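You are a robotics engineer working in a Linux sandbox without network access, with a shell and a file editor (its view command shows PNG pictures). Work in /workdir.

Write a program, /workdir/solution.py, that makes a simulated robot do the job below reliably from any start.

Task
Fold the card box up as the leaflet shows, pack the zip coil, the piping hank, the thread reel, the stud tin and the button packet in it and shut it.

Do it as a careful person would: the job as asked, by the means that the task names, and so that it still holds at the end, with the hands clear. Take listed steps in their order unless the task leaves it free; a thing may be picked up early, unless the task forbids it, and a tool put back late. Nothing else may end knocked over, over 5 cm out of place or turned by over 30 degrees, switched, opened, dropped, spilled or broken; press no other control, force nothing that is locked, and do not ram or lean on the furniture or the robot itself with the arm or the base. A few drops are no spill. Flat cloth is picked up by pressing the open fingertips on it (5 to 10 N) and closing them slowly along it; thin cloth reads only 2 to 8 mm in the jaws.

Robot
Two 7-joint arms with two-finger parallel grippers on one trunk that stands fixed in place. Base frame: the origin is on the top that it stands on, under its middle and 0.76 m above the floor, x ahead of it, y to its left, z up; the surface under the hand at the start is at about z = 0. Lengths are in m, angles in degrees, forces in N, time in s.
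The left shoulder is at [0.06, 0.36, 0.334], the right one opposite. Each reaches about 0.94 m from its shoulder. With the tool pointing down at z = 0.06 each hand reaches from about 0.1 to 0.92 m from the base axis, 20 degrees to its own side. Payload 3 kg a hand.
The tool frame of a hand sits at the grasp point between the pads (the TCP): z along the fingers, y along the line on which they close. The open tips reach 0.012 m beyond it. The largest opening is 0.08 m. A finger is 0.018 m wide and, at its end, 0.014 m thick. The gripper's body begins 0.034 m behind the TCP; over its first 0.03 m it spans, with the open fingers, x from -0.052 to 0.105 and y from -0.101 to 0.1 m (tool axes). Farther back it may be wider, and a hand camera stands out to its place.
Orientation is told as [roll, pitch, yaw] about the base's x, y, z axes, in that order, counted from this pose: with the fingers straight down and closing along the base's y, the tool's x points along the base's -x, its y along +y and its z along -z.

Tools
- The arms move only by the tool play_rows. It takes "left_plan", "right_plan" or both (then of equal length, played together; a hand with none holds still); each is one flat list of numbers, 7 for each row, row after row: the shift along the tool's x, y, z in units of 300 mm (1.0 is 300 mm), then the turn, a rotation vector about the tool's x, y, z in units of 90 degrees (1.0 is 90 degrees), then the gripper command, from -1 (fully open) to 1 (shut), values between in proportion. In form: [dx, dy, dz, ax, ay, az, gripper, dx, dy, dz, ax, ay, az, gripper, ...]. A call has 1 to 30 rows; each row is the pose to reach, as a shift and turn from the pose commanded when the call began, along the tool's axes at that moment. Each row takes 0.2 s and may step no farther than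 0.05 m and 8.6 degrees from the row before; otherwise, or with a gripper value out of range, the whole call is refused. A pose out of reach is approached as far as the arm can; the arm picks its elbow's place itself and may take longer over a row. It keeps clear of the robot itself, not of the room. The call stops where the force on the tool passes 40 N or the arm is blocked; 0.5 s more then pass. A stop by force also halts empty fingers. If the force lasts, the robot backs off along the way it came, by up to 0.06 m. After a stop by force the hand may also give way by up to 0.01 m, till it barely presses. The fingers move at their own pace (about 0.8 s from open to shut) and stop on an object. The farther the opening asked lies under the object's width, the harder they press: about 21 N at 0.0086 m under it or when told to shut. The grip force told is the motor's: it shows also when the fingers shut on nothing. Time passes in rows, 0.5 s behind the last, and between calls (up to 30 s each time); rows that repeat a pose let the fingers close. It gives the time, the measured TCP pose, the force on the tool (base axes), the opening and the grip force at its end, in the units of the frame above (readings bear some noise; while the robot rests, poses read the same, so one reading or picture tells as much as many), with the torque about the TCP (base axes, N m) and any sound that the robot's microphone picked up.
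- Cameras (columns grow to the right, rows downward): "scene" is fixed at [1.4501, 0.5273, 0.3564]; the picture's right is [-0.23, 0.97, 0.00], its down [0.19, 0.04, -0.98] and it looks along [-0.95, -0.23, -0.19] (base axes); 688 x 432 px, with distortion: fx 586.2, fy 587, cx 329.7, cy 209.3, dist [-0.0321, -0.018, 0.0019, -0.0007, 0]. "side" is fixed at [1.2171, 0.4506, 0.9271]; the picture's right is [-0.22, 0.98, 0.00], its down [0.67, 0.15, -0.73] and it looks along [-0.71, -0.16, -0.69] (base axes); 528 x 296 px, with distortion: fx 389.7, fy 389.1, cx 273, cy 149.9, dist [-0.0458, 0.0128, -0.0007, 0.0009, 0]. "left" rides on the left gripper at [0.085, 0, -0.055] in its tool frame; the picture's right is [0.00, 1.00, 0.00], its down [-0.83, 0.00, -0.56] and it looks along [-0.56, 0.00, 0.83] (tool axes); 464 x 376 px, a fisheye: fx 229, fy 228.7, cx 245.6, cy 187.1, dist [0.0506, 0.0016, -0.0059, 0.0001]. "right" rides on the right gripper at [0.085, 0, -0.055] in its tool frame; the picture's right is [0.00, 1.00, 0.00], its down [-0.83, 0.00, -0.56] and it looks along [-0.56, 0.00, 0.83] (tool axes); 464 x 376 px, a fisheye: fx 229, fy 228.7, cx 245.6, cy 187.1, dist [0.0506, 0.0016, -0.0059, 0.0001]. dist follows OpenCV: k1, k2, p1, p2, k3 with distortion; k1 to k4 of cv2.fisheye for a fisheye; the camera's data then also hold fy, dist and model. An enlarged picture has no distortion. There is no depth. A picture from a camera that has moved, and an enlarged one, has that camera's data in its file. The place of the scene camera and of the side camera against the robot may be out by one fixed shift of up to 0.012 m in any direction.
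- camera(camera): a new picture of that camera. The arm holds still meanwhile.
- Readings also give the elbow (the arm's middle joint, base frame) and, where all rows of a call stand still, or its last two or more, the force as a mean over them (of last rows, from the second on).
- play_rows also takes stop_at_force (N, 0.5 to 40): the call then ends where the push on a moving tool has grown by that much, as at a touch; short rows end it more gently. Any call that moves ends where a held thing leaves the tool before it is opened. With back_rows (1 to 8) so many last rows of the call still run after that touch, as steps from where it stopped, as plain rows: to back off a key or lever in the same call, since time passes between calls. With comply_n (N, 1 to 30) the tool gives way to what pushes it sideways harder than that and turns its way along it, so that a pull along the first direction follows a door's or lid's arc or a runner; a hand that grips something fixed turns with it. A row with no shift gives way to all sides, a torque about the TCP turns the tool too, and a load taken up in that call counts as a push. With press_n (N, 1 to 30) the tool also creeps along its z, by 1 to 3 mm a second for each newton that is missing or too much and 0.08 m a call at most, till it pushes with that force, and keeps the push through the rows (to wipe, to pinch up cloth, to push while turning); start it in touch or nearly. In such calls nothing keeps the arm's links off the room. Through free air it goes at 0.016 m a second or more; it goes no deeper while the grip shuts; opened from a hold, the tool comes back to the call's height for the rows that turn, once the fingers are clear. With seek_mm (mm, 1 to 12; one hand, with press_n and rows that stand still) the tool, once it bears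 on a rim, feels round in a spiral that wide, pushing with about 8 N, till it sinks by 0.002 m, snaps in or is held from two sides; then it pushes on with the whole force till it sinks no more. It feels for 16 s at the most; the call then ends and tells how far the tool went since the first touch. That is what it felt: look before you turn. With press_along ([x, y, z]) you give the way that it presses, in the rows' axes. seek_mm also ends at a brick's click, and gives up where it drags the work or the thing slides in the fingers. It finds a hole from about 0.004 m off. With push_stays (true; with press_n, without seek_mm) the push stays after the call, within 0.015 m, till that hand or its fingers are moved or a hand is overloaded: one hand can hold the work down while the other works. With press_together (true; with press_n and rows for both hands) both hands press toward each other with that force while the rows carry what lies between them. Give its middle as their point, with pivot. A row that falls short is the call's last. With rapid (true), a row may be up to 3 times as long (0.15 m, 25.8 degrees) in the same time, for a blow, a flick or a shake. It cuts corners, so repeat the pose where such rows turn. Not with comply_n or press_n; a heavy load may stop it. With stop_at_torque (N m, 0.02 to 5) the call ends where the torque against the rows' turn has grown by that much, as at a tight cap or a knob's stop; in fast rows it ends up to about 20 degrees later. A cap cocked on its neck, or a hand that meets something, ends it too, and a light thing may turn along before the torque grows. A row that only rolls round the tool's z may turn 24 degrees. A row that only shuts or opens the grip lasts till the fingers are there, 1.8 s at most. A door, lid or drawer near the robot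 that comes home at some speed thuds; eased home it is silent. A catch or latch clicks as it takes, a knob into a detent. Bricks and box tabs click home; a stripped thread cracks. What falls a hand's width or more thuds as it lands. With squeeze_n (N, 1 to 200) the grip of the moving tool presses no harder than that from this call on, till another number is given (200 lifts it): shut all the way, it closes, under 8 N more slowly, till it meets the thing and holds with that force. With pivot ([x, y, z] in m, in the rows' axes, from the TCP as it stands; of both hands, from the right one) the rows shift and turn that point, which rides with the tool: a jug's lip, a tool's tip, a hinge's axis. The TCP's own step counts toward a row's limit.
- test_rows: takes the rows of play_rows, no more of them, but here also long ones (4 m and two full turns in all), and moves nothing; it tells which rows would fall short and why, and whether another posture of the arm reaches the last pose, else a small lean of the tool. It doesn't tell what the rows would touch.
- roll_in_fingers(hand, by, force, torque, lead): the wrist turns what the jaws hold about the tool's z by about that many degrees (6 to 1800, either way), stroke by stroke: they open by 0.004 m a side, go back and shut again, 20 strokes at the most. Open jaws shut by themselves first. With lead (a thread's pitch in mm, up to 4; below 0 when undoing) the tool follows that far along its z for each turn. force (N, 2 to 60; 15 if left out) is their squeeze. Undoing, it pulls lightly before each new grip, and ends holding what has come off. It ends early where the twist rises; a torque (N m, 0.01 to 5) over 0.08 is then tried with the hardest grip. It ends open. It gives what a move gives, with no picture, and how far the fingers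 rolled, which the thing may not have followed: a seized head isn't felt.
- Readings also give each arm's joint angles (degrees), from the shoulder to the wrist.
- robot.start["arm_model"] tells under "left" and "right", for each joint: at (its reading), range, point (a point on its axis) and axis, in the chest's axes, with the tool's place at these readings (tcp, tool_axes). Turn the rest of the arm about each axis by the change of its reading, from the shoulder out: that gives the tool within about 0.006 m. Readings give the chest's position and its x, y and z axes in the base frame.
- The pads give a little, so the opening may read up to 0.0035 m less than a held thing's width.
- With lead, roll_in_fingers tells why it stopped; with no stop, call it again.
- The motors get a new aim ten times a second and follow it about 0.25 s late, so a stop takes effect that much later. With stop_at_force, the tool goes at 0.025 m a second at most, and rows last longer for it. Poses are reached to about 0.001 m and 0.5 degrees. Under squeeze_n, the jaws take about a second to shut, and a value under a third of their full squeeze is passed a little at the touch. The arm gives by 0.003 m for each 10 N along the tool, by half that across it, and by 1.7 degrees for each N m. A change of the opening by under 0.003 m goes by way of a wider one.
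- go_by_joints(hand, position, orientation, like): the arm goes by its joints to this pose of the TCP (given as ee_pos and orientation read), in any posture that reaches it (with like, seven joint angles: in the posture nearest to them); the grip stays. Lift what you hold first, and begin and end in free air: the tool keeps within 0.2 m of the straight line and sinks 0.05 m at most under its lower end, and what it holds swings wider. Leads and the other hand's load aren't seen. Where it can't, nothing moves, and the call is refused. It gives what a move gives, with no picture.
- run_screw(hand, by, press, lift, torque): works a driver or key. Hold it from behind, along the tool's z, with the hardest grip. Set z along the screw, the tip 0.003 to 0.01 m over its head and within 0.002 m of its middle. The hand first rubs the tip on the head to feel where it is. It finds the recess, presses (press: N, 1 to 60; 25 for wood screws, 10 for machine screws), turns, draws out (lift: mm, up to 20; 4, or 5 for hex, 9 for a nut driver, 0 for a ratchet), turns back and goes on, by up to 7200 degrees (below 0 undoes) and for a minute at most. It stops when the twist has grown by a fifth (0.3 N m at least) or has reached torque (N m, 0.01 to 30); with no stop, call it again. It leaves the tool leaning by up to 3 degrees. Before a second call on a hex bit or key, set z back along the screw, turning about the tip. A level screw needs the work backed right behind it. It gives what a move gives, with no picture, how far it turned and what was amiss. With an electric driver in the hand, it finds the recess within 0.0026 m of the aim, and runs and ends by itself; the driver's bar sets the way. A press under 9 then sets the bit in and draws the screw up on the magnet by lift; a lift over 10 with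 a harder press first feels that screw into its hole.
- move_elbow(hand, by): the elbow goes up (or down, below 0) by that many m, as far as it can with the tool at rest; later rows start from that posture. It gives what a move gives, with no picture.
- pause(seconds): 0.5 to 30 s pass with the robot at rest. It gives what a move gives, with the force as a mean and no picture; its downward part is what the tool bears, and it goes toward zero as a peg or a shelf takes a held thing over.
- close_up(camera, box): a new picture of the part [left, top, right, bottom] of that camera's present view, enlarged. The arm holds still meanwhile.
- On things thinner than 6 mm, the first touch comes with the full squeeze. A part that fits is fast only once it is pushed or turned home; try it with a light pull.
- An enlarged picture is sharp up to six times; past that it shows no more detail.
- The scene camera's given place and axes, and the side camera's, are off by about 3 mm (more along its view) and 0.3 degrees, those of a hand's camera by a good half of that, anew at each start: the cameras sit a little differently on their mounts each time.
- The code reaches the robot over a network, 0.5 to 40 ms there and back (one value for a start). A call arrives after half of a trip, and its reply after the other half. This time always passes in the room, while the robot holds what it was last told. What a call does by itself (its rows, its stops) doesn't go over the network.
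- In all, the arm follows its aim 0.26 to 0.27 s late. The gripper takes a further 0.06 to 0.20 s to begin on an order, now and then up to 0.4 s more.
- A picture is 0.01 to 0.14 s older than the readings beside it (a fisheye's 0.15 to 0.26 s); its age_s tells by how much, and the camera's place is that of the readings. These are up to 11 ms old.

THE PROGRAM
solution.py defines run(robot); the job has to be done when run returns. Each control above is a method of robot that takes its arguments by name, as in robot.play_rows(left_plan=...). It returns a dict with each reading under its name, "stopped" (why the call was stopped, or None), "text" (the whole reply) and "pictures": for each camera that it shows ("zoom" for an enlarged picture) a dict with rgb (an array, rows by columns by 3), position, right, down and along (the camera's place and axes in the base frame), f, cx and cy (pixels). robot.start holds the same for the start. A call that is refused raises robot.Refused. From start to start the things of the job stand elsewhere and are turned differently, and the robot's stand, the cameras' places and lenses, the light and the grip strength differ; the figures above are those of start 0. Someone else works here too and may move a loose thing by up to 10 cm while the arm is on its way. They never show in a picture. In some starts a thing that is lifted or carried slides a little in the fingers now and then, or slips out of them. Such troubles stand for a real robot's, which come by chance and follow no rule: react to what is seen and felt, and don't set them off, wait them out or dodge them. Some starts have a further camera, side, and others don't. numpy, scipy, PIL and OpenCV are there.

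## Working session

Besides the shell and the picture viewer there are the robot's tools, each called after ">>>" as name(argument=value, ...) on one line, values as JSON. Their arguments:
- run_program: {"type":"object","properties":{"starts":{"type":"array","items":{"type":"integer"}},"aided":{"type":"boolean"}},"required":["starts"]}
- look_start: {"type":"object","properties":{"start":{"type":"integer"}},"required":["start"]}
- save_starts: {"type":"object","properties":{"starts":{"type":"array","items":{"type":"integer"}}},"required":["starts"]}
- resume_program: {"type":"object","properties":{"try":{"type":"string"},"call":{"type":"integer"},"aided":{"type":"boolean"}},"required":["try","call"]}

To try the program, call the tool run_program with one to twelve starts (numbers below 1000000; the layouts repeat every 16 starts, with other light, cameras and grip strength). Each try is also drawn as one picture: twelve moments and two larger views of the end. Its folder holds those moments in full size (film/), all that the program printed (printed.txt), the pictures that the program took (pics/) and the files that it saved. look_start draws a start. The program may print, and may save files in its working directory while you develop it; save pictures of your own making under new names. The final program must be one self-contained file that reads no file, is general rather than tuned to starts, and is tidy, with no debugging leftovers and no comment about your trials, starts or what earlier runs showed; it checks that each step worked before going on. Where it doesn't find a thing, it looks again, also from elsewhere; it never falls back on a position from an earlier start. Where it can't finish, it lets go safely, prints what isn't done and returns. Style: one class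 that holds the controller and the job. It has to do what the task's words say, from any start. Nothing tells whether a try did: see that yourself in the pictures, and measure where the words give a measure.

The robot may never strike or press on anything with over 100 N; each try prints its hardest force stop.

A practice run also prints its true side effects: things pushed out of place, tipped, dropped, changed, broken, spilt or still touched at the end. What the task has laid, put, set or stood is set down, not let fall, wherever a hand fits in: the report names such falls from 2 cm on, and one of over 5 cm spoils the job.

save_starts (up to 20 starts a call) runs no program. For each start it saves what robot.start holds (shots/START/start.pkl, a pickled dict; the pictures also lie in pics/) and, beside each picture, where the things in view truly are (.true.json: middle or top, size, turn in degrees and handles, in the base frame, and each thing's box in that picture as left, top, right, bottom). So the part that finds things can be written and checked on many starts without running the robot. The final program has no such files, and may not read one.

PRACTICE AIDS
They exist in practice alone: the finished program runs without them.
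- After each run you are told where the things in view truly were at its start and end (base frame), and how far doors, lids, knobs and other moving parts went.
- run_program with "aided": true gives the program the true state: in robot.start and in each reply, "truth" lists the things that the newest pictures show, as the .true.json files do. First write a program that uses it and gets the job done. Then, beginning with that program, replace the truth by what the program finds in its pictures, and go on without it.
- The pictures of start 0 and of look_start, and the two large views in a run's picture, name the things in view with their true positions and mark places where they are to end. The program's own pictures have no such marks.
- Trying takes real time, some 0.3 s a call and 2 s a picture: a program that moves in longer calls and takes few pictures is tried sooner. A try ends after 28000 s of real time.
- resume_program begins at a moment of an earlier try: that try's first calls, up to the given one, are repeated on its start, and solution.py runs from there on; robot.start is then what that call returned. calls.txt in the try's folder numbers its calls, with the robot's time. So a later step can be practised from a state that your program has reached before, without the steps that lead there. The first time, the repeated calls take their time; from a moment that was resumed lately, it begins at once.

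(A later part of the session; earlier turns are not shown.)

View /workdir/w/m0.png

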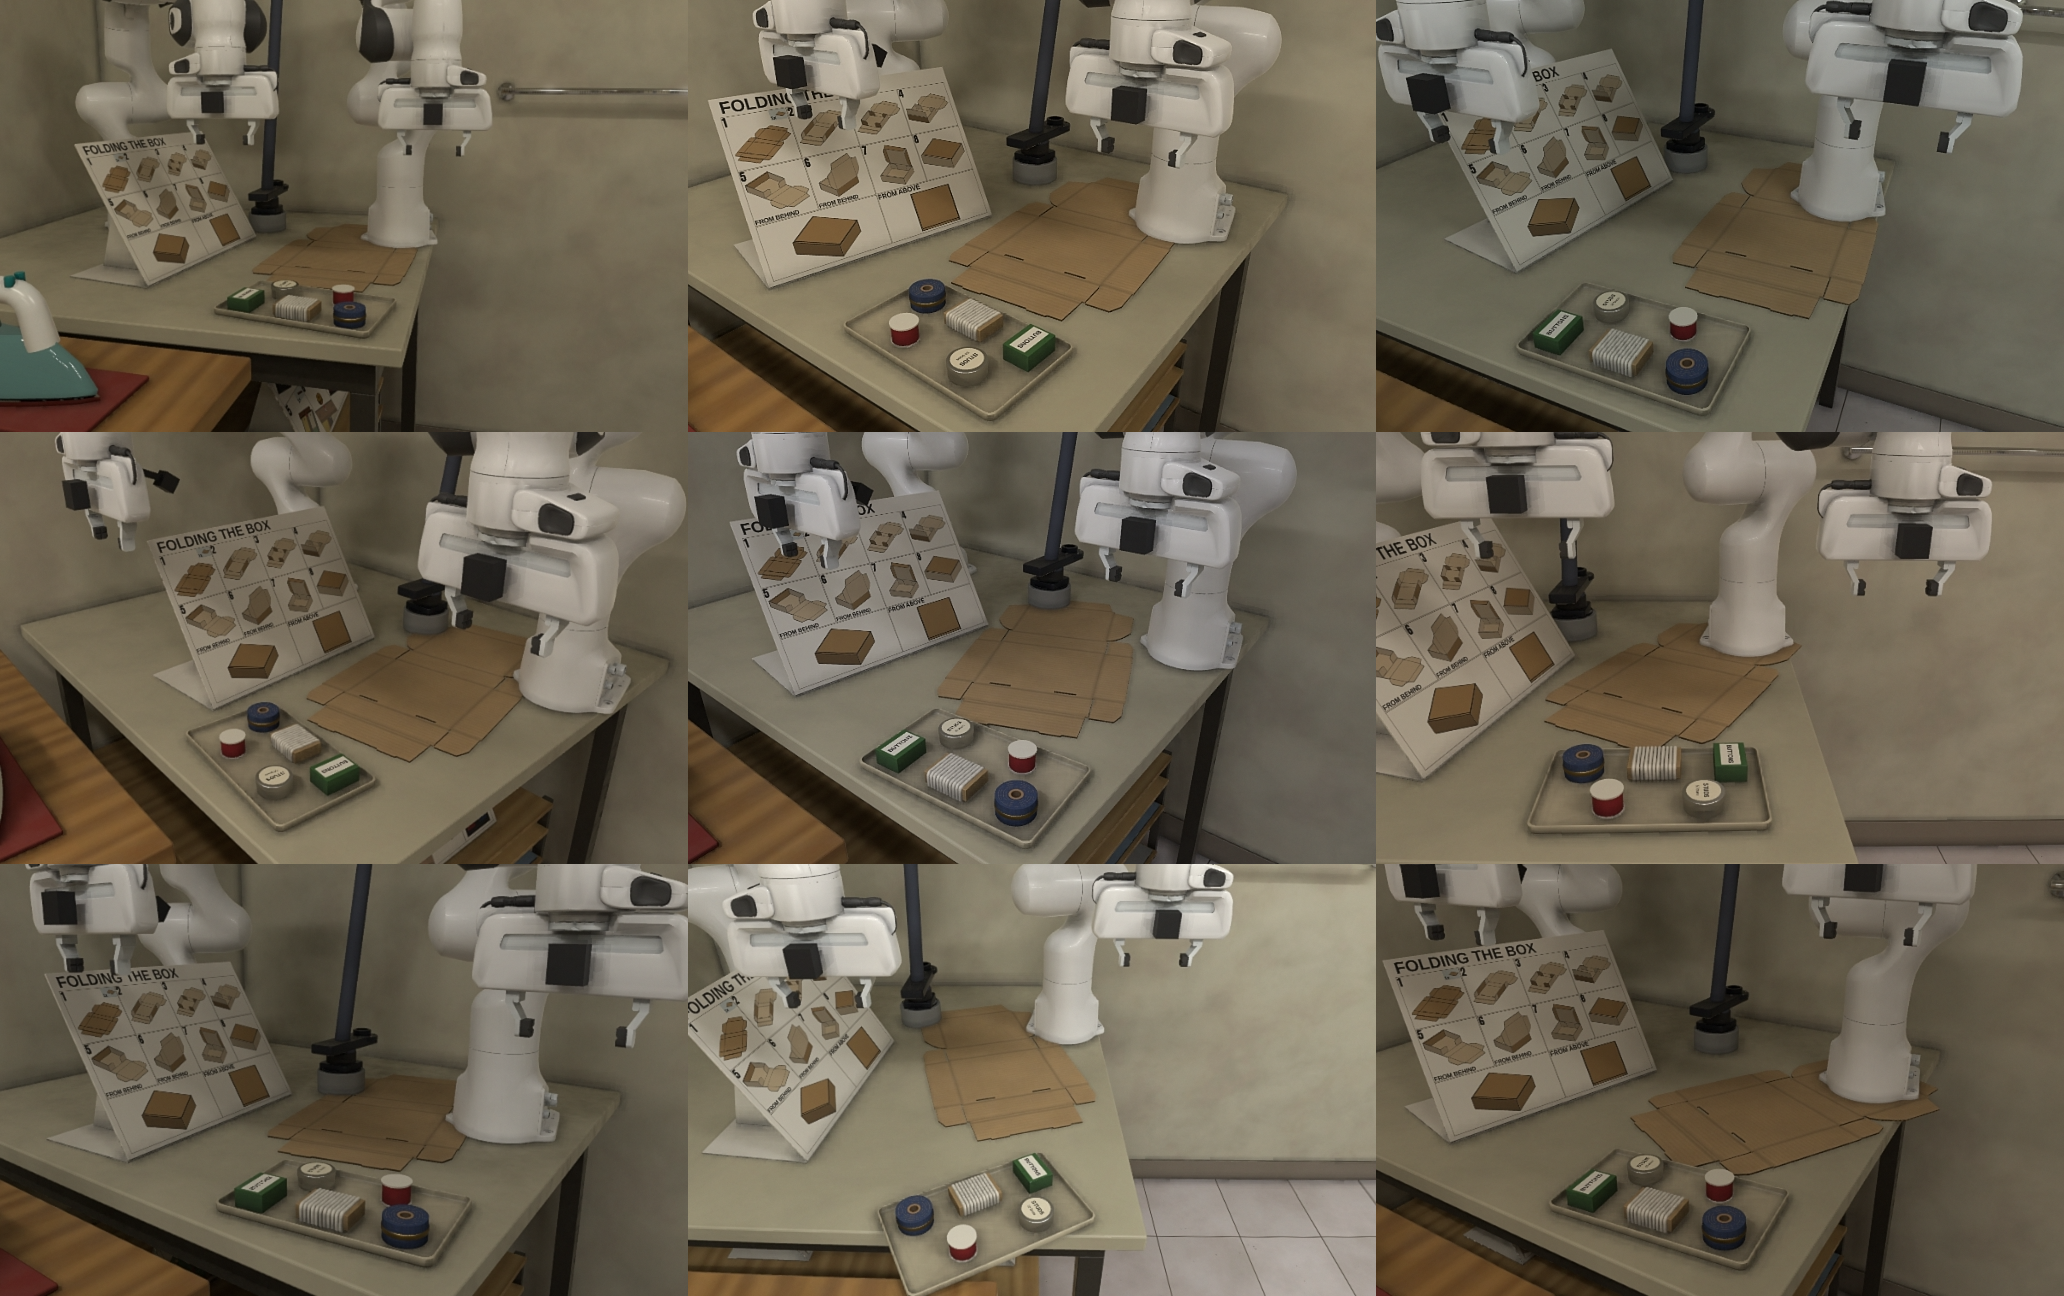

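View /workdir/w/m1.png

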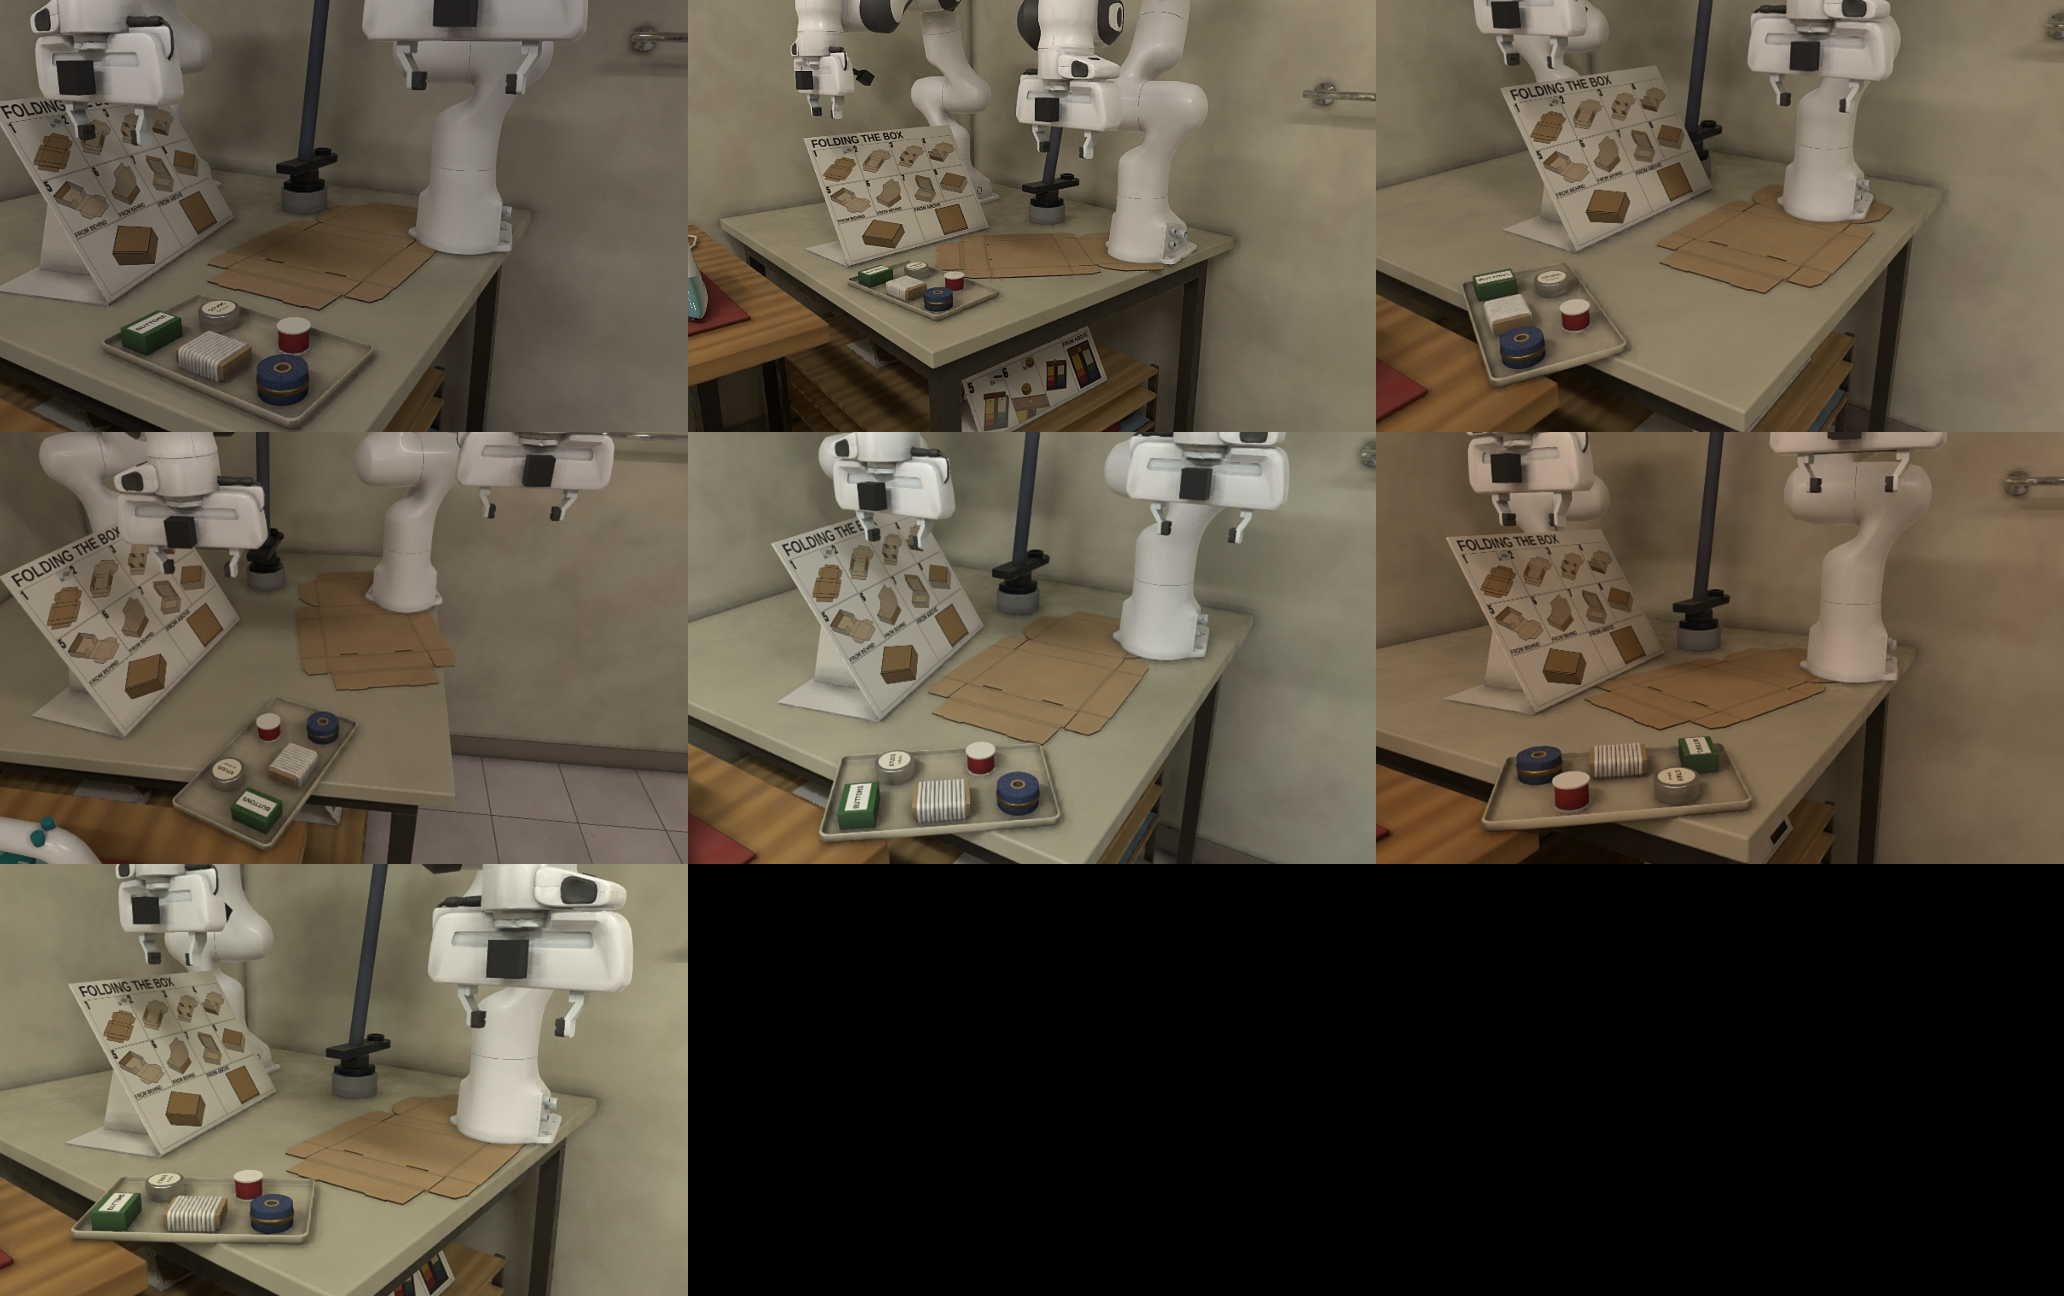

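```bash
cd /workdir; python3 -c "
import json,glob,pickle
for i in range(16):
    T={}
    for f in glob.glob(f'shots/{i}/pics/*.true.json'):
        for t in json.load(open(f))['things']: T[t['name']]=t
    d=pickle.load(open(f'shots/{i}/start.pkl','rb'))
    print(i, list(d['pictures']), d['left_ee_pos'], d['right_ee_pos'], d['left_orientation'], d['right_orientation'], d['chest position'], d['arm_model']['left']['point'][0], d['arm_model']['right']['point'][0])
    for n in ['card box','notions tray','leaflet']:
        t=T[n]; print('    ',n,t['centre'],t['size'],t['yaw'])
    print('     ',[n.replace('card box ','') for n in T if n.startswith('card box ')])
"
```

```text
0 ['scene', 'right', 'left', 'side'] [0.38, 0.4568, 0.2575] [0.4767, 0.0908, 0.2786] [0.0, 0.0, 0.0] [0.0, 0.0, 0.0] [-0.0, -0.0, 0.3341] [0.06, 0.36, 0.0] [0.06, -0.36, 0.0]
     card box [0.252, 0.255, 0.002] [0.203, 0.173, 0.003] 87.0
     notions tray [0.559, 0.266, 0.006] [0.16, 0.27, 0.012] 171.0
     leaflet [0.301, -0.117, 0.133] [0.42, 0.193, 0.265] 172.0
      ['inside', 'right front ear', 'right side', 'left front ear', 'inner wall', 'wall top', 'front wall', 'right back ear']
1 ['scene', 'right', 'left', 'side'] [0.3779, 0.4215, 0.2435] [0.5556, 0.0446, 0.2678] [0.0, 0.0, 0.0] [0.0, 0.0, 0.1] [-0.0, -0.0, 0.3339] [0.06, 0.36, 0.0] [0.06, -0.36, 0.0]
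     card box [0.25, 0.243, 0.002] [0.203, 0.173, 0.003] 95.0
     notions tray [0.56, 0.267, 0.006] [0.16, 0.27, 0.012] -3.0
     leaflet [0.406, -0.085, 0.133] [0.42, 0.193, 0.265] 166.0
      ['inside', 'right front ear', 'right side', 'wall top', 'front wall', 'inner wall', 'left front ear', 'right back ear']
2 ['scene', 'right', 'left', 'side'] [0.4738, 0.4762, 0.3015] [0.605, 0.0091, 0.269] [0.0, 0.0, 0.0] [0.0, 0.0, 0.0] [0.0, -0.0001, 0.3341] [0.06, 0.36, 0.0] [0.06, -0.36, 0.0]
     card box [0.235, 0.299, 0.002] [0.203, 0.173, 0.003] 91.0
     notions tray [0.573, 0.203, 0.006] [0.16, 0.27, 0.012] -179.0
     leaflet [0.289, -0.112, 0.133] [0.42, 0.193, 0.265] 171.0
      ['inside', 'right front ear', 'inner wall', 'wall top', 'front wall', 'right side']
3 ['scene', 'right', 'left', 'side'] [0.478, 0.4747, 0.2721] [0.6573, -0.0505, 0.3044] [0.0, 0.0, 0.0] [0.0, 0.0, 0.0] [0.0001, 0.0001, 0.334] [0.06, 0.36, 0.0] [0.06, -0.36, 0.0]
     card box [0.242, 0.189, 0.002] [0.203, 0.173, 0.003] 101.0
     notions tray [0.559, 0.185, 0.006] [0.16, 0.27, 0.012] -5.0
     leaflet [0.35, -0.107, 0.133] [0.42, 0.193, 0.265] -175.0
      ['inside', 'right front ear', 'inner wall', 'wall top', 'front wall']
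4 ['scene', 'right', 'left', 'side'] [0.3824, 0.4046, 0.2444] [0.6057, 0.0163, 0.2588] [0.0, 0.0, 0.0] [0.0, 0.0, 0.0] [-0.0, 0.0, 0.3339] [0.06, 0.36, 0.0] [0.06, -0.36, 0.0]
     card box [0.279, 0.179, 0.002] [0.203, 0.173, 0.003] 112.0
     notions tray [0.571, 0.274, 0.006] [0.16, 0.27, 0.012] -175.0
     leaflet [0.391, -0.145, 0.133] [0.42, 0.193, 0.265] 172.0
      ['inside', 'right front ear', 'inner wall', 'wall top', 'front wall', 'right side', 'left front ear']
5 ['scene', 'right', 'left', 'side'] [0.4571, 0.5158, 0.2332] [0.5072, 0.0791, 0.2901] [0.0, 0.0, 0.0] [0.0, 0.0, 0.0] [-0.0001, -0.0, 0.3341] [0.06, 0.36, 0.0] [0.06, -0.36, 0.0]
     card box [0.252, 0.215, 0.002] [0.203, 0.173, 0.003] 62.0
     notions tray [0.553, 0.218, 0.006] [0.16, 0.27, 0.012] 2.0
     leaflet [0.313, -0.113, 0.133] [0.42, 0.193, 0.265] 166.0
      ['inside', 'inner wall', 'wall top', 'right side', 'right front ear', 'front wall', 'left front ear', 'right back ear']
6 ['scene', 'right', 'left', 'side'] [0.3996, 0.54, 0.2325] [0.5727, 0.0309, 0.2865] [0.0, 0.0, 0.0] [0.0, 0.0, 0.0] [0.0001, -0.0, 0.3339] [0.06, 0.36, 0.0] [0.06, -0.36, 0.0]
     card box [0.142, 0.177, 0.002] [0.203, 0.173, 0.003] 102.0
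     notions tray [0.453, 0.312, 0.006] [0.16, 0.27, 0.012] -173.0
     leaflet [0.313, -0.133, 0.133] [0.42, 0.193, 0.265] -175.0
      ['inside', 'right front ear', 'inner wall', 'left front ear']
7 ['scene', 'right', 'left', 'side'] [0.3899, 0.4701, 0.2921] [0.5529, 0.015, 0.2924] [0.0, 0.0, 0.0] [0.0, 0.0, 0.0] [-0.0, -0.0, 0.334] [0.06, 0.36, 0.0] [0.06, -0.36, 0.0]
     card box [0.264, 0.223, 0.002] [0.203, 0.173, 0.003] 107.0
     notions tray [0.651, 0.217, 0.006] [0.16, 0.27, 0.012] 29.0
     leaflet [0.324, -0.156, 0.133] [0.42, 0.193, 0.265] 174.0
      ['inside', 'right front ear', 'left front ear', 'inner wall', 'wall top', 'right side', 'front wall', 'left side']
8 ['scene', 'right', 'left', 'side'] [0.4244, 0.4357, 0.3426] [0.6149, -0.0092, 0.3323] [0.0, 0.0, 0.0] [0.0, 0.0, 0.0] [0.0, 0.0001, 0.3338] [0.06, 0.36, 0.0] [0.06, -0.36, 0.0]
     card box [0.26, 0.236, 0.002] [0.203, 0.173, 0.003] 61.0
     notions tray [0.557, 0.252, 0.006] [0.16, 0.27, 0.012] -174.0
     leaflet [0.374, -0.169, 0.133] [0.42, 0.193, 0.265] 166.0
      ['inside', 'right side', 'right front ear', 'right back ear', 'inner wall']
9 ['scene', 'right', 'left', 'side'] [0.4804, 0.4696, 0.3029] [0.5655, 0.0844, 0.2368] [0.0, 0.0, 0.0] [0.0, 0.0, 0.0] [-0.0, 0.0001, 0.3339] [0.06, 0.36, 0.0] [0.06, -0.36, 0.0]
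     card box [0.23, 0.189, 0.002] [0.203, 0.173, 0.003] 89.0
     notions tray [0.568, 0.257, 0.006] [0.16, 0.27, 0.012] 177.0
     leaflet [0.377, -0.113, 0.133] [0.42, 0.193, 0.265] -165.0
      ['inside', 'inner wall', 'wall top', 'left front ear', 'front wall', 'right front ear', 'left side']
10 ['scene', 'right', 'left', 'side'] [0.4303, 0.469, 0.2889] [0.6055, -0.0357, 0.329] [0.0, 0.0, 0.0] [0.0, 0.0, 0.0] [0.0, -0.0001, 0.334] [0.06, 0.36, 0.0] [0.06, -0.36, 0.0]
     card box [0.253, 0.182, 0.002] [0.203, 0.173, 0.003] 54.0
     notions tray [0.552, 0.215, 0.006] [0.16, 0.27, 0.012] -173.0
     leaflet [0.398, -0.11, 0.133] [0.42, 0.193, 0.265] -175.0
      ['inside', 'right side', 'right back ear', 'right front ear', 'inner wall', 'right lid wing']
11 ['scene', 'right', 'left', 'side'] [0.3526, 0.4578, 0.2709] [0.5192, 0.0796, 0.3215] [0.0, 0.0, 0.0] [0.0, 0.0, 0.0] [-0.0001, -0.0001, 0.3342] [0.06, 0.36, 0.0] [0.06, -0.36, 0.0]
     card box [0.243, 0.34, 0.002] [0.203, 0.173, 0.003] 90.0Traceback (most recent call last):
  File "<string>", line 10, in <module>
    t=T[n]; print('    ',n,t['centre'],t['size'],t['yaw'])
      ~^^^
KeyError: 'notions tray'
```

```bash
cd /workdir; python3 -c "
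import json,glob,pickle
for i in range(11,16):
    T={}
    for f in glob.glob(f'shots/{i}/pics/*.true.json'):
        for t in json.load(open(f))['things']: T[t['name']]=t
    d=pickle.load(open(f'shots/{i}/start.pkl','rb'))
    print(i, list(d['pictures']), d['left_ee_pos'], d['right_ee_pos'])
    for n in T:
        if 'size' in T[n] and 'centre' in T[n]:
            t=T[n]; print('    ',n,t['centre'],t['size'],t['yaw'])
    print('     ',[n.replace('card box ','') for n in T if n.startswith('card box ')])
for i in [1,3,10]:
  for t in json.load(open(f'shots/{i}/pics/000_scene.true.json'))['things']:
    if t['name']=='leaflet' or 'wing' in t['name']: print(i,t)
"
cat > solution.py <<'E'
def run(robot):
    import numpy as np
    r=robot.close_up(camera='scene', box=[135,60,375,290])
    print(r['text'])
    for box in ([145,105,215,175],[190,95,260,165],[240,85,310,155],[285,80,355,150],[165,150,235,220],[215,140,285,210],[265,125,335,195],[300,110,370,180],[190,185,290,265],[280,160,370,240]):
        r=robot.close_up(camera='scene', box=box)
    print(r.keys(), {k:{a:(b.shape if a=='rgb' else b) for a,b in p.items()} for k,p in r['pictures'].items()})
    print([m for m in dir(robot) if not m.startswith('_')])
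E
```

```text
11 ['scene', 'right', 'left', 'side'] [0.3526, 0.4578, 0.2709] [0.5192, 0.0796, 0.3215]
     card box [0.243, 0.34, 0.002] [0.203, 0.173, 0.003] 90.0
     zip coil [0.742, 0.274, 0.017] [0.05, 0.05, 0.026] 152.0
     piping hank [0.7, 0.195, 0.016] [0.052, 0.066, 0.024] 152.0
     thread reel [0.656, 0.275, 0.018] [0.038, 0.038, 0.028] 152.0
     stud tin [0.606, 0.177, 0.015] [0.05, 0.05, 0.022] 152.0
     button packet [0.655, 0.111, 0.016] [0.055, 0.04, 0.024] 152.0
     leaflet [0.277, 0.01, 0.133] [0.42, 0.193, 0.265] 180.0
      ['inside', 'right front ear', 'right side', 'front wall', 'wall top', 'inner wall', 'right back ear', 'left front ear', 'back wall']
12 ['scene', 'right', 'left', 'side'] [0.4624, 0.5105, 0.3426] [0.5568, 0.0579, 0.2731]
     card box [0.241, 0.289, 0.002] [0.203, 0.173, 0.003] 104.0
     zip coil [0.58, 0.237, 0.017] [0.05, 0.05, 0.026] -110.0
     piping hank [0.665, 0.207, 0.016] [0.052, 0.066, 0.024] -110.0
     thread reel [0.592, 0.152, 0.018] [0.038, 0.038, 0.028] -110.0
     stud tin [0.697, 0.117, 0.015] [0.05, 0.05, 0.022] -110.0
     button packet [0.755, 0.175, 0.016] [0.055, 0.04, 0.024] -110.0
     leaflet [0.407, -0.137, 0.133] [0.42, 0.193, 0.265] 170.0
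     notions tray [0.653, 0.173, 0.006] [0.16, 0.27, 0.012] -110.0
      ['inside', 'left front ear', 'right front ear', 'inner wall', 'wall top', 'front wall', 'left side']
13 ['scene', 'right', 'left', 'side'] [0.3334, 0.4858, 0.2928] [0.4782, 0.0822, 0.2666]
     card box [0.302, 0.236, 0.002] [0.203, 0.173, 0.003] 93.0
     zip coil [0.623, 0.38, 0.017] [0.05, 0.05, 0.026] -142.0
     piping hank [0.678, 0.309, 0.016] [0.052, 0.066, 0.024] -142.0
     thread reel [0.588, 0.302, 0.018] [0.038, 0.038, 0.028] -142.0
     stud tin [0.657, 0.217, 0.015] [0.05, 0.05, 0.022] -142.0
     button packet [0.737, 0.234, 0.016] [0.055, 0.04, 0.024] -142.0
     leaflet [0.381, -0.038, 0.133] [0.42, 0.193, 0.265] -167.0
      ['inside', 'left front ear', 'inner wall', 'wall top', 'left side', 'front wall', 'right side', 'right front ear', 'right back ear']
14 ['scene', 'right', 'left', 'side'] [0.4312, 0.4541, 0.3367] [0.5317, 0.037, 0.2949]
     card box [0.271, 0.178, 0.002] [0.203, 0.173, 0.003] 73.0
     zip coil [0.681, 0.176, 0.017] [0.05, 0.05, 0.026] 39.0
     piping hank [0.625, 0.246, 0.016] [0.052, 0.066, 0.024] 39.0
     thread reel [0.715, 0.254, 0.018] [0.038, 0.038, 0.028] 39.0
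     stud tin [0.645, 0.339, 0.015] [0.05, 0.05, 0.022] 39.0
     button packet [0.565, 0.32, 0.016] [0.055, 0.04, 0.024] 39.0
     leaflet [0.328, -0.099, 0.133] [0.42, 0.193, 0.265] -174.0
     notions tray [0.653, 0.268, 0.006] [0.16, 0.27, 0.012] 39.0
      ['inside', 'inner wall', 'wall top', 'front wall', 'left front ear', 'right front ear', 'right side', 'left side']
15 ['scene', 'right', 'left', 'side'] [0.4274, 0.5184, 0.2498] [0.4845, 0.0239, 0.3067]
     card box [0.228, 0.276, 0.002] [0.203, 0.173, 0.003] 93.0
     zip coil [0.564, 0.291, 0.017] [0.05, 0.05, 0.026] -143.0
     piping hank [0.617, 0.219, 0.016] [0.052, 0.066, 0.024] -143.0
     thread reel [0.526, 0.213, 0.018] [0.038, 0.038, 0.028] -143.0
     stud tin [0.594, 0.126, 0.015] [0.05, 0.05, 0.022] -143.0
     button packet [0.674, 0.143, 0.016] [0.055, 0.04, 0.024] -143.0
     leaflet [0.344, -0.152, 0.133] [0.42, 0.193, 0.265] -161.0
     notions tray [0.588, 0.197, 0.006] [0.16, 0.27, 0.012] -143.0
      ['inside', 'right front ear', 'inner wall', 'right side', 'wall top', 'front wall', 'left front ear', 'left side']
1 {'name': 'leaflet', 'centre': [0.406, -0.085, 0.133], 'size': [0.42, 0.193, 0.265], 'yaw': 166.0, 'tilt': 0, 'foot_top_z': [0.0, 0.265], 'box': [19, 67, 304, 291]}
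3 {'name': 'leaflet', 'centre': [0.35, -0.107, 0.133], 'size': [0.42, 0.193, 0.265], 'yaw': -175.0, 'tilt': 0, 'foot_top_z': [0.0, 0.265], 'box': [146, 74, 375, 280]}
10 {'name': 'leaflet', 'centre': [0.398, -0.11, 0.133], 'size': [0.42, 0.193, 0.265], 'yaw': -175.0, 'tilt': 0, 'foot_top_z': [0.0, 0.265], 'box': [115, 125, 301, 268]}
10 {'name': 'card box right lid wing', 'centre': [0.139, 0.409, 0.002], 'handles': [[0.139, 0.429, 0.002]], 'moves': 'turns', 'axis': [0.81, -0.59, 0.0], 'pivot': [0.13, 0.39, 0.002], 'now': 0.0, 'shut_open': [90.0, 0.0], 'box': [409, 262, 476, 272]}
```

>>> run_program(starts=[3], aided=true)

```text
start 3: the program ran to its end; ended at 0 s after 11 calls; force stops 0; side effects: none; picture: runs/002_start3/film.png
truly, at the start (base frame, m): card box middle [0.242, 0.189, 0.002], turned 101.0 degrees; zip coil middle [0.516, 0.099, 0.017], turned -5.0 degrees; card box inside top [0.24, 0.189, 0.003], turned 101.0 degrees; piping hank middle [0.524, 0.188, 0.016], turned -5.0 degrees; thread reel middle [0.595, 0.132, 0.018], turned -5.0 degrees; stud tin middle [0.602, 0.242, 0.015], turned -5.0 degrees; button packet middle [0.531, 0.283, 0.016], turned -5.0 degrees; card box right front ear middle [0.329, 0.336, 0.002], turned to -0.0 degrees (shut 90.0, open 0.0); iron heat dial middle [0.92, -0.035, 0.087], turned to 0.0 degrees (shut 0.0, open 270.0); swivel cord sleeve middle [0.92, -0.158, 0.094], turned to 0.0 degrees (shut 0.0, open 360.0); iron middle [0.92, -0.02, 0.084], turned -90.0 degrees; card box inner wall middle [0.412, 0.221, 0.002], turned to -0.0 degrees (shut 90.0, open 0.0); leaflet middle [0.35, -0.107, 0.133], turned -175.0 degrees; card box wall top middle [0.383, 0.216, 0.002], turned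 to -0.0 degrees (shut 90.0, open 0.0); notions tray middle [0.559, 0.185, 0.006], turned -5.0 degrees; card box front wall middle [0.353, 0.21, 0.002], turned to -0.0 degrees (shut 90.0, open 0.0)
truly, at the end (base frame, m): card box middle [0.242, 0.189, 0.002], turned 101.0 degrees; zip coil middle [0.516, 0.099, 0.017], turned -5.0 degrees; card box inside top [0.24, 0.189, 0.003], turned 101.0 degrees; piping hank middle [0.524, 0.188, 0.016], turned -5.0 degrees; thread reel middle [0.595, 0.132, 0.018], turned -5.0 degrees; stud tin middle [0.602, 0.242, 0.015], turned -5.0 degrees; button packet middle [0.531, 0.283, 0.016], turned -5.0 degrees; card box right front ear middle [0.329, 0.336, 0.002], turned to -0.0 degrees (shut 90.0, open 0.0); iron heat dial middle [0.92, -0.035, 0.087], turned to 0.0 degrees (shut 0.0, open 270.0); swivel cord sleeve middle [0.92, -0.158, 0.094], turned to 0.0 degrees (shut 0.0, open 360.0); iron middle [0.92, -0.02, 0.084], turned -90.0 degrees; card box inner wall middle [0.412, 0.221, 0.002], turned to -0.0 degrees (shut 90.0, open 0.0); leaflet middle [0.35, -0.107, 0.133], turned -175.0 degrees; card box wall top middle [0.383, 0.216, 0.002], turned to -0.0 degrees (shut 90.0, open 0.0); notions tray middle [0.559, 0.185, 0.006], turned -5.0 degrees; card box front wall middle [0.353, 0.21, 0.002], turned to -0.0 degrees (shut 90.0, open 0.0)
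truly, parts that move: card box right front ear turns from 90 (shut) to 0 (open) degrees: -0 at the start, -0 to -0 on the way, -0 at the end; iron heat dial turns from 0 (shut) to 270 (open) degrees: 0 at the start, 0 to 0 on the way, 0 at the end; swivel cord sleeve turns from 0 (shut) to 360 (open) degrees: 0 at the start, 0 to 0 on the way, 0 at the end; card box inner wall turns from 90 (shut) to 0 (open) degrees: -0 at the start, -0 to -0 on the way, -0 at the end; card box wall top turns from 90 (shut) to 0 (open) degrees: -0 at the start, -0 to -0 on the way, -0 at the end; card box front wall turns from 90 (shut) to 0 (open) degrees: -0 at the start, -0 to -0 on the way, -0 at the end
1.88 times; it has an f, cx and cy of its own
dict_keys(['stopped', 'text', '5.42 times; it has an f, cx and cy of its own', 'truth', 'pictures']) {'zoom': {'position': array([0.9784, 0.7666, 0.4995]), 'right': array([-0.7491,  0.6625,  0.    ]), 'down': array([ 0.2647,  0.2993, -0.9167]), 'along': array([-0.6073, -0.6867, -0.3996]), 'f': 3176.4, 'cx': 369.4, 'cy': 266.7, 'age_s': 0.094, 'rgb': (433, 688, 3)}}
['Refused', 'start']
```

```bash
cd /workdir; ls -R runs/002_start3; cat runs/002_start3/calls.txt; python3 -c "
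from PIL import Image
import glob
fs=sorted(glob.glob('runs/002_start3/pics/*zoom.png'))
ims=[Image.open(f) for f in fs]
print([i.size for i in ims])
W=Image.new('RGB',(688*3,440*4))
for i,m in enumerate(ims): W.paste(m,((i%3)*688,(i//3)*440))
W.save('w/m0.png')
"
```

```text
runs/002_start3:
calls.txt
film
film.png
pics
printed.txt
solution.py

runs/002_start3/film:
00_0s.png
01_0s.png
02_0s.png
03_0s.png
04_0s.png
05_0s.png
06_0s.png
07_0s.png
08_0s.png
09_0s.png
10_0s.png
11_0s.png

runs/002_start3/pics:
000_left.json
000_left.png
000_right.json
000_right.png
000_scene.json
000_scene.png
000_side.json
000_side.png
001_zoom.json
001_zoom.png
002_zoom.json
002_zoom.png
003_zoom.json
003_zoom.png
004_zoom.json
004_zoom.png
005_zoom.json
005_zoom.png
006_zoom.json
006_zoom.png
007_zoom.json
007_zoom.png
008_zoom.json
008_zoom.png
009_zoom.json
009_zoom.png
010_zoom.json
010_zoom.png
011_zoom.json
011_zoom.png
1 0.1 s close_up
2 0.1 s close_up
3 0.1 s close_up
4 0.2 s close_up
5 0.2 s close_up
6 0.3 s close_up
7 0.3 s close_up
8 0.3 s close_up
9 0.4 s close_up
10 0.4 s close_up
11 0.4 s close_up
[(688, 433), (688, 433), (688, 433), (688, 433), (688, 433), (688, 433), (688, 433), (688, 433), (688, 433), (688, 433), (688, 433)]
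```

View /workdir/w/m0.png

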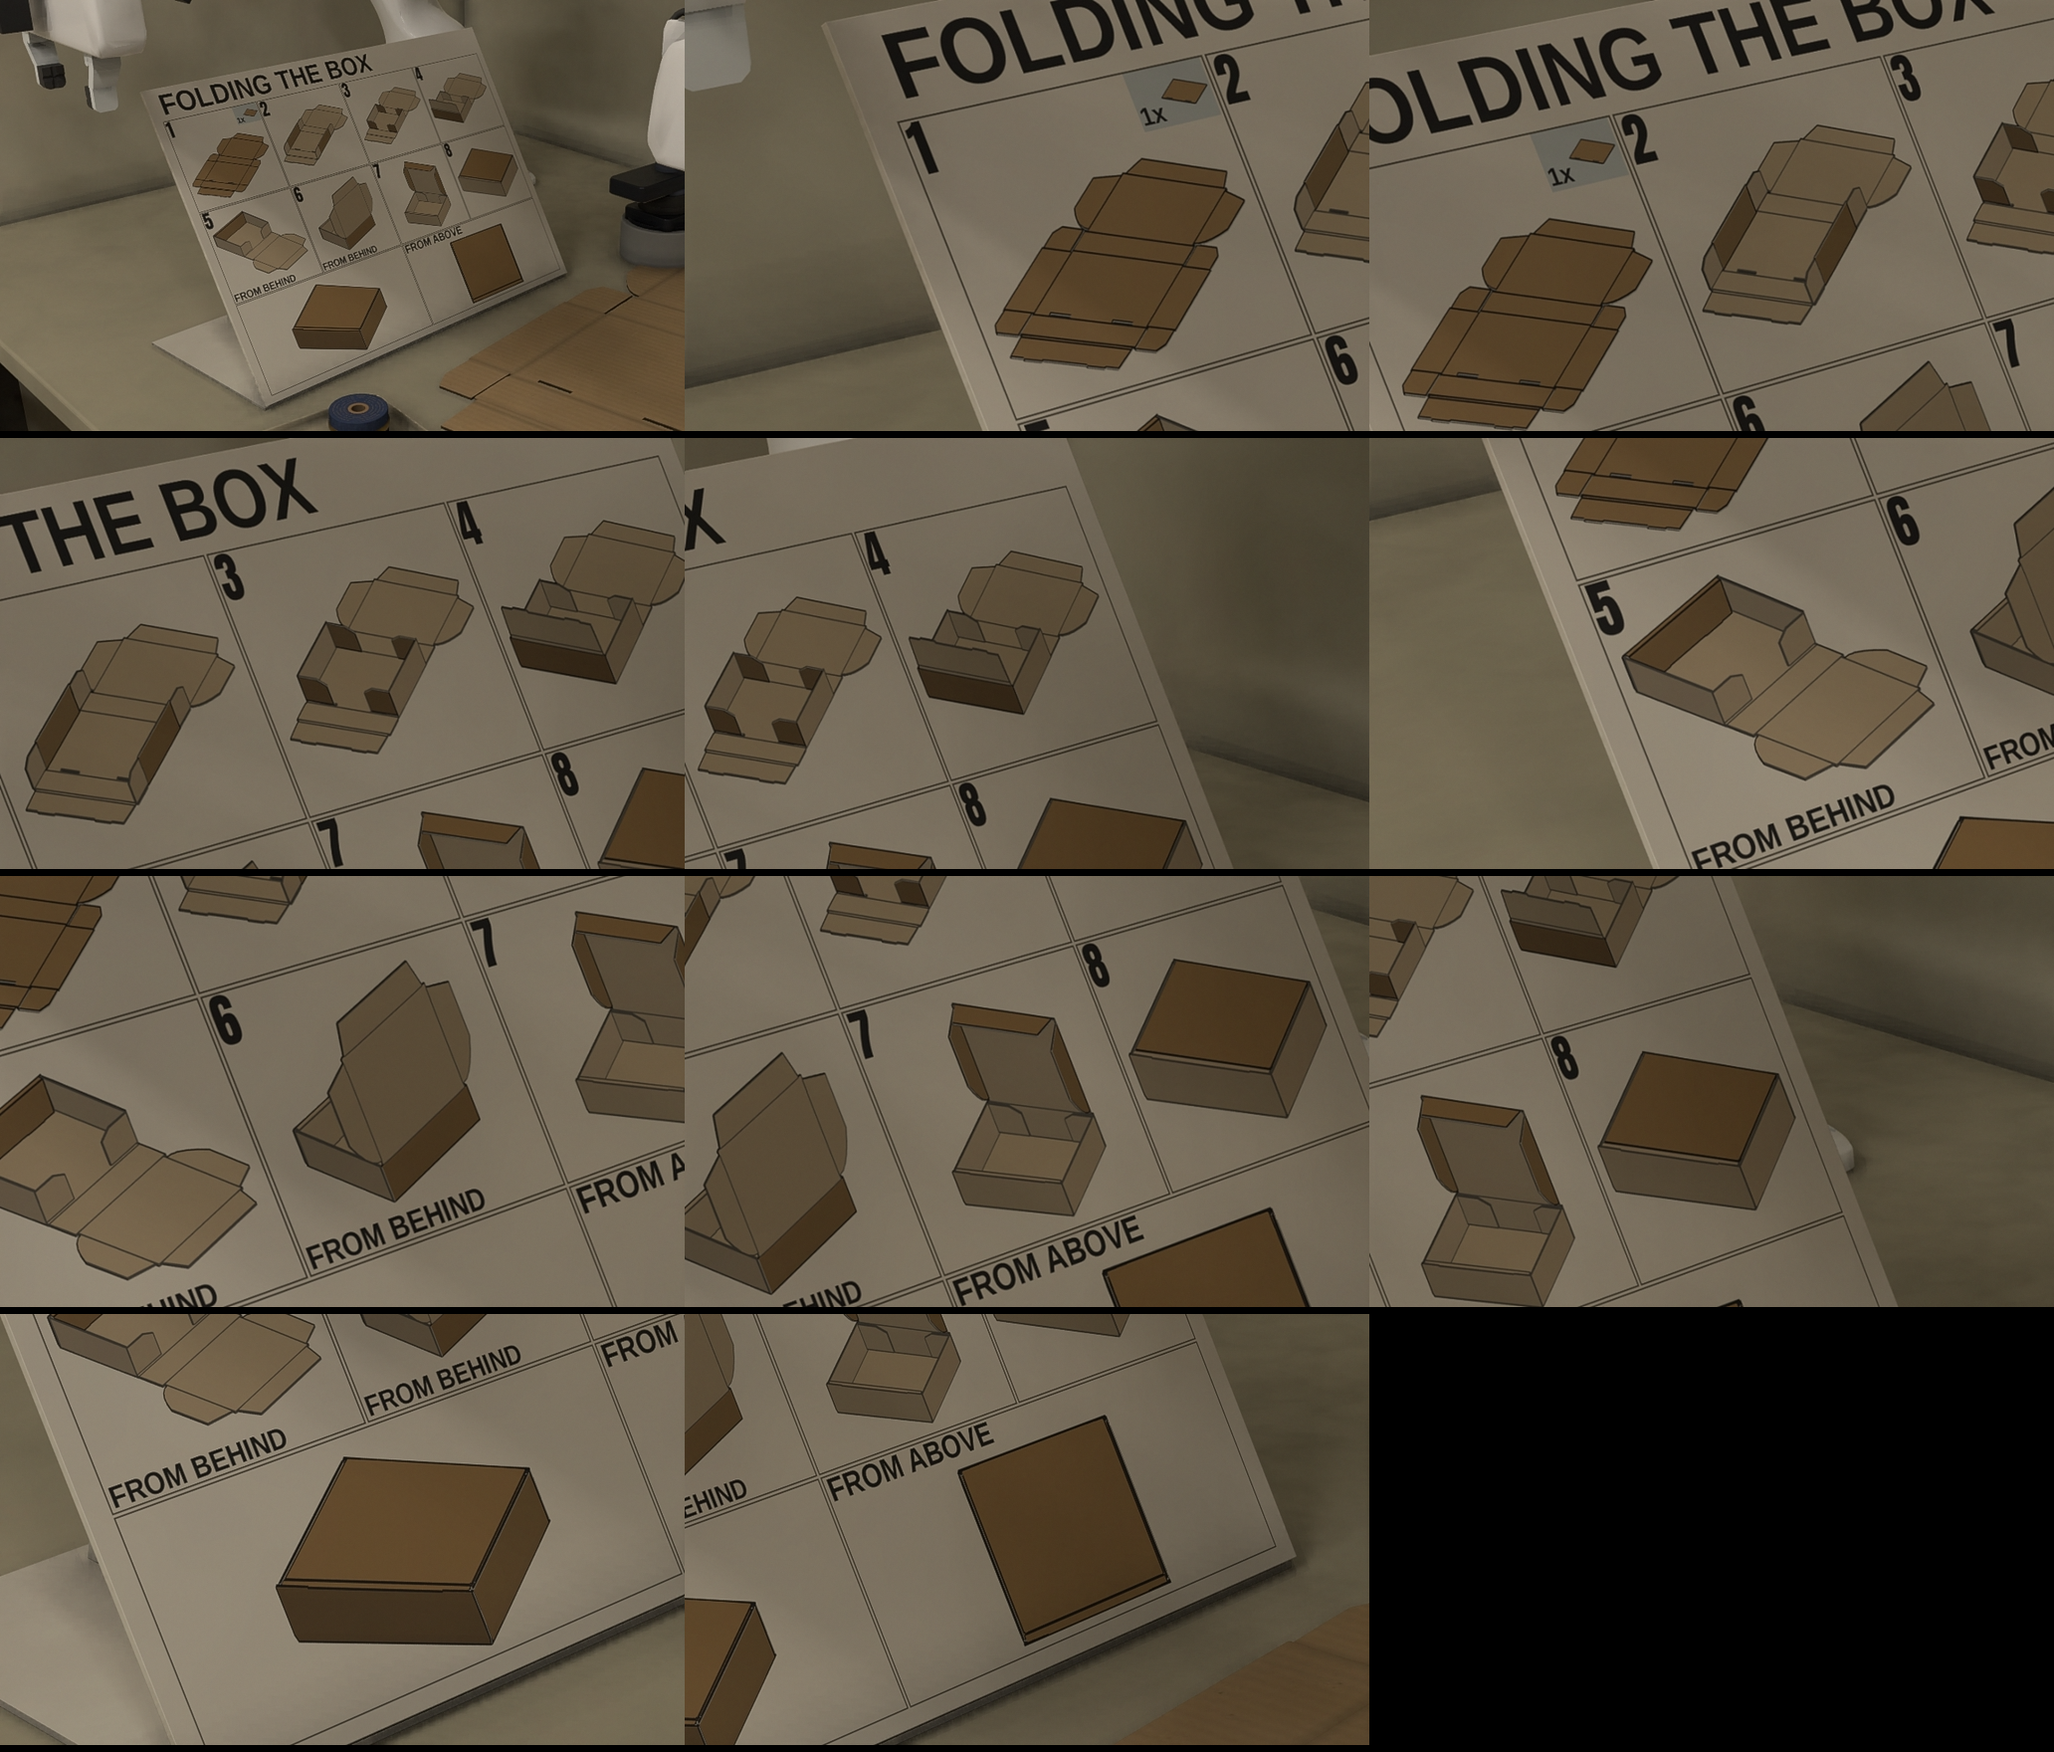

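```bash
cd /workdir; pip list 2>/dev/null | head -40; which gcc g++ cc clang; cat > lib.py <<'E'
import numpy as np, time, json
from scipy.spatial.transform import Rotation as Rot
R0=np.diag([-1.,1.,-1.])
def ori2R(o): return Rot.from_euler('xyz',o,degrees=True).as_matrix()@R0
def R2ori(R): return Rot.from_matrix(R@R0).as_euler('xyz',degrees=True)
def rot(axis,deg):
    a=np.asarray(axis,float); return Rot.from_rotvec(a/np.linalg.norm(a)*np.radians(deg)).as_matrix()
class B:
    def __init__(s,robot):
        s.r=robot; s.last=dict(robot.start); s.cmd={}; s.g={}; s.T={}
        for h in ('left','right'):
            s.sync(h); s.g[h]=1-2*min(0.08,s.last[h+'_grip_width'])/0.08
        s.note(robot.start)
    def note(s,r):
        s.last.update(r)
        tr=r.get('truth')
        if tr:
            for t in (tr['things'] if isinstance(tr,dict) and 'things' in tr else tr): s.T[t['name']]=t
        return r
    def pose(s,h): return np.array(s.last[h+'_ee_pos']),ori2R(s.last[h+'_orientation'])
    def sync(s,h): s.cmd[h]=s.pose(h)
    def play(s,paths,**kw):
        n=max(len(p) for p in paths.values())
        for i in range(0,n,30):
            a={}; end={}
            for h,p in paths.items():
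                p=list(p)+[p[-1]]*(n-len(p)); p=p[i:i+30]; p0,R=s.cmd[h]; rows=[]
                for q,Q,g in p:
                    rows+=list(R.T@(q-p0)/0.3)+list(Rot.from_matrix(R.T@Q).as_rotvec()/(np.pi/2))+[g]
                a[h+'_plan']=[float(x) for x in rows]; end[h]=p[-1]
            r=s.note(s.r.play_rows(**a,**kw))
            for h in paths:
                s.g[h]=end[h][2]
                if r['stopped'] or 'press_n' in kw or 'comply_n' in kw: s.sync(h)
                else: s.cmd[h]=(np.array(end[h][0]),end[h][1])
            if r['stopped']: print('STOP',r['stopped']); break
        return r
    def path(s,h,wps,step=0.04,turn=8.0):
        p,R=s.cmd[h]; g=s.g[h]; out=[]
        for w in wps:
            q=p if w[0] is None else np.array(w[0],float); Q=R if len(w)<2 or w[1] is None else w[1]
            if len(w)>2 and w[2] is not None: g=w[2]
            st=w[3] if len(w)>3 else step
            rv=Rot.from_matrix(R.T@Q).as_rotvec()
            n=max(1,int(np.ceil(max(np.linalg.norm(q-p)/st,np.degrees(np.linalg.norm(rv))/turn))))
            for k in range(1,n+1): out.append((p+(q-p)*k/n,R@Rot.from_rotvec(rv*k/n).as_matrix(),g))
            p,R=q,Q
        return out
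    def go(s,h,*wps,step=0.04,**kw): return s.play({h:s.path(h,wps,step)},**kw)
    def show(s,h,tag=''):
        L=s.last; print(tag,h,'t',L['time'],'p',L[h+'_ee_pos'],'o',L[h+'_orientation'],'F',L[h+'_force'],'w',L[h+'_grip_width'],'q',L[h+'_joint angles'])
    def ang(s,tag=''):
        b=s.T['card box']; print(tag,'box',b['centre'],b['yaw'],b['tilt'],{n[9:]:t['now'] for n,t in s.T.items() if n.startswith('card box') and 'now' in t and abs(t['now'])>0.5})
    def frame(s):
        b=s.T['card box']; return np.array([b['centre'][0],b['centre'][1],0.]),rot([0,0,1],b['yaw']-90)
E
cat > mk.sh <<'E'
#!/bin/bash
cat lib.py $1 > solution.py
E
chmod +x mk.sh
cat > e.py <<'E'
def run(robot):
    b=B(robot)
    print(type(robot.start['truth']))
    c,F=b.frame()
    for box in ([410,130,510,170],[60,80,170,150]):
        b.note(robot.close_up(camera='scene', box=box))
    t=time.time()
    Rd=rot([0,1,0],34)@R0
    r=b.go('left',([0.33,0.20,0.25],Rd))
    print(time.time()-t); print(r['text']); print(r.keys(), r['pictures'].keys())
    t=time.time()
    r=b.note(robot.camera(camera='left')); print(time.time()-t); print(r['text'])
    for x in (0,1,2):
      for y in (0,1,2):
        r=b.note(robot.close_up(camera='left', box=[90+x*100,y*90,90+x*100+130,y*90+110]))
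    print(r['text'])
    r=b.go('left',([0.3,0.20,0.25],rot([0,1,0],60)@R0))
    r=b.note(robot.camera(camera='left'))
    for x in (0,1,2):
      for y in (0,1):
        r=b.note(robot.close_up(camera='left', box=[90+x*100,30+y*90,90+x*100+130,30+y*90+110]))
    for n,t in b.T.items():
        if n.startswith('card'): print(t)
E
./mk.sh e.py
```

```text
which: no gcc in (/usr/local/sbin:/usr/local/bin:/usr/sbin:/usr/bin:/sbin:/bin)
which: no g++ in (/usr/local/sbin:/usr/local/bin:/usr/sbin:/usr/bin:/sbin:/bin)
which: no cc in (/usr/local/sbin:/usr/local/bin:/usr/sbin:/usr/bin:/sbin:/bin)
which: no clang in (/usr/local/sbin:/usr/local/bin:/usr/sbin:/usr/bin:/sbin:/bin)
```

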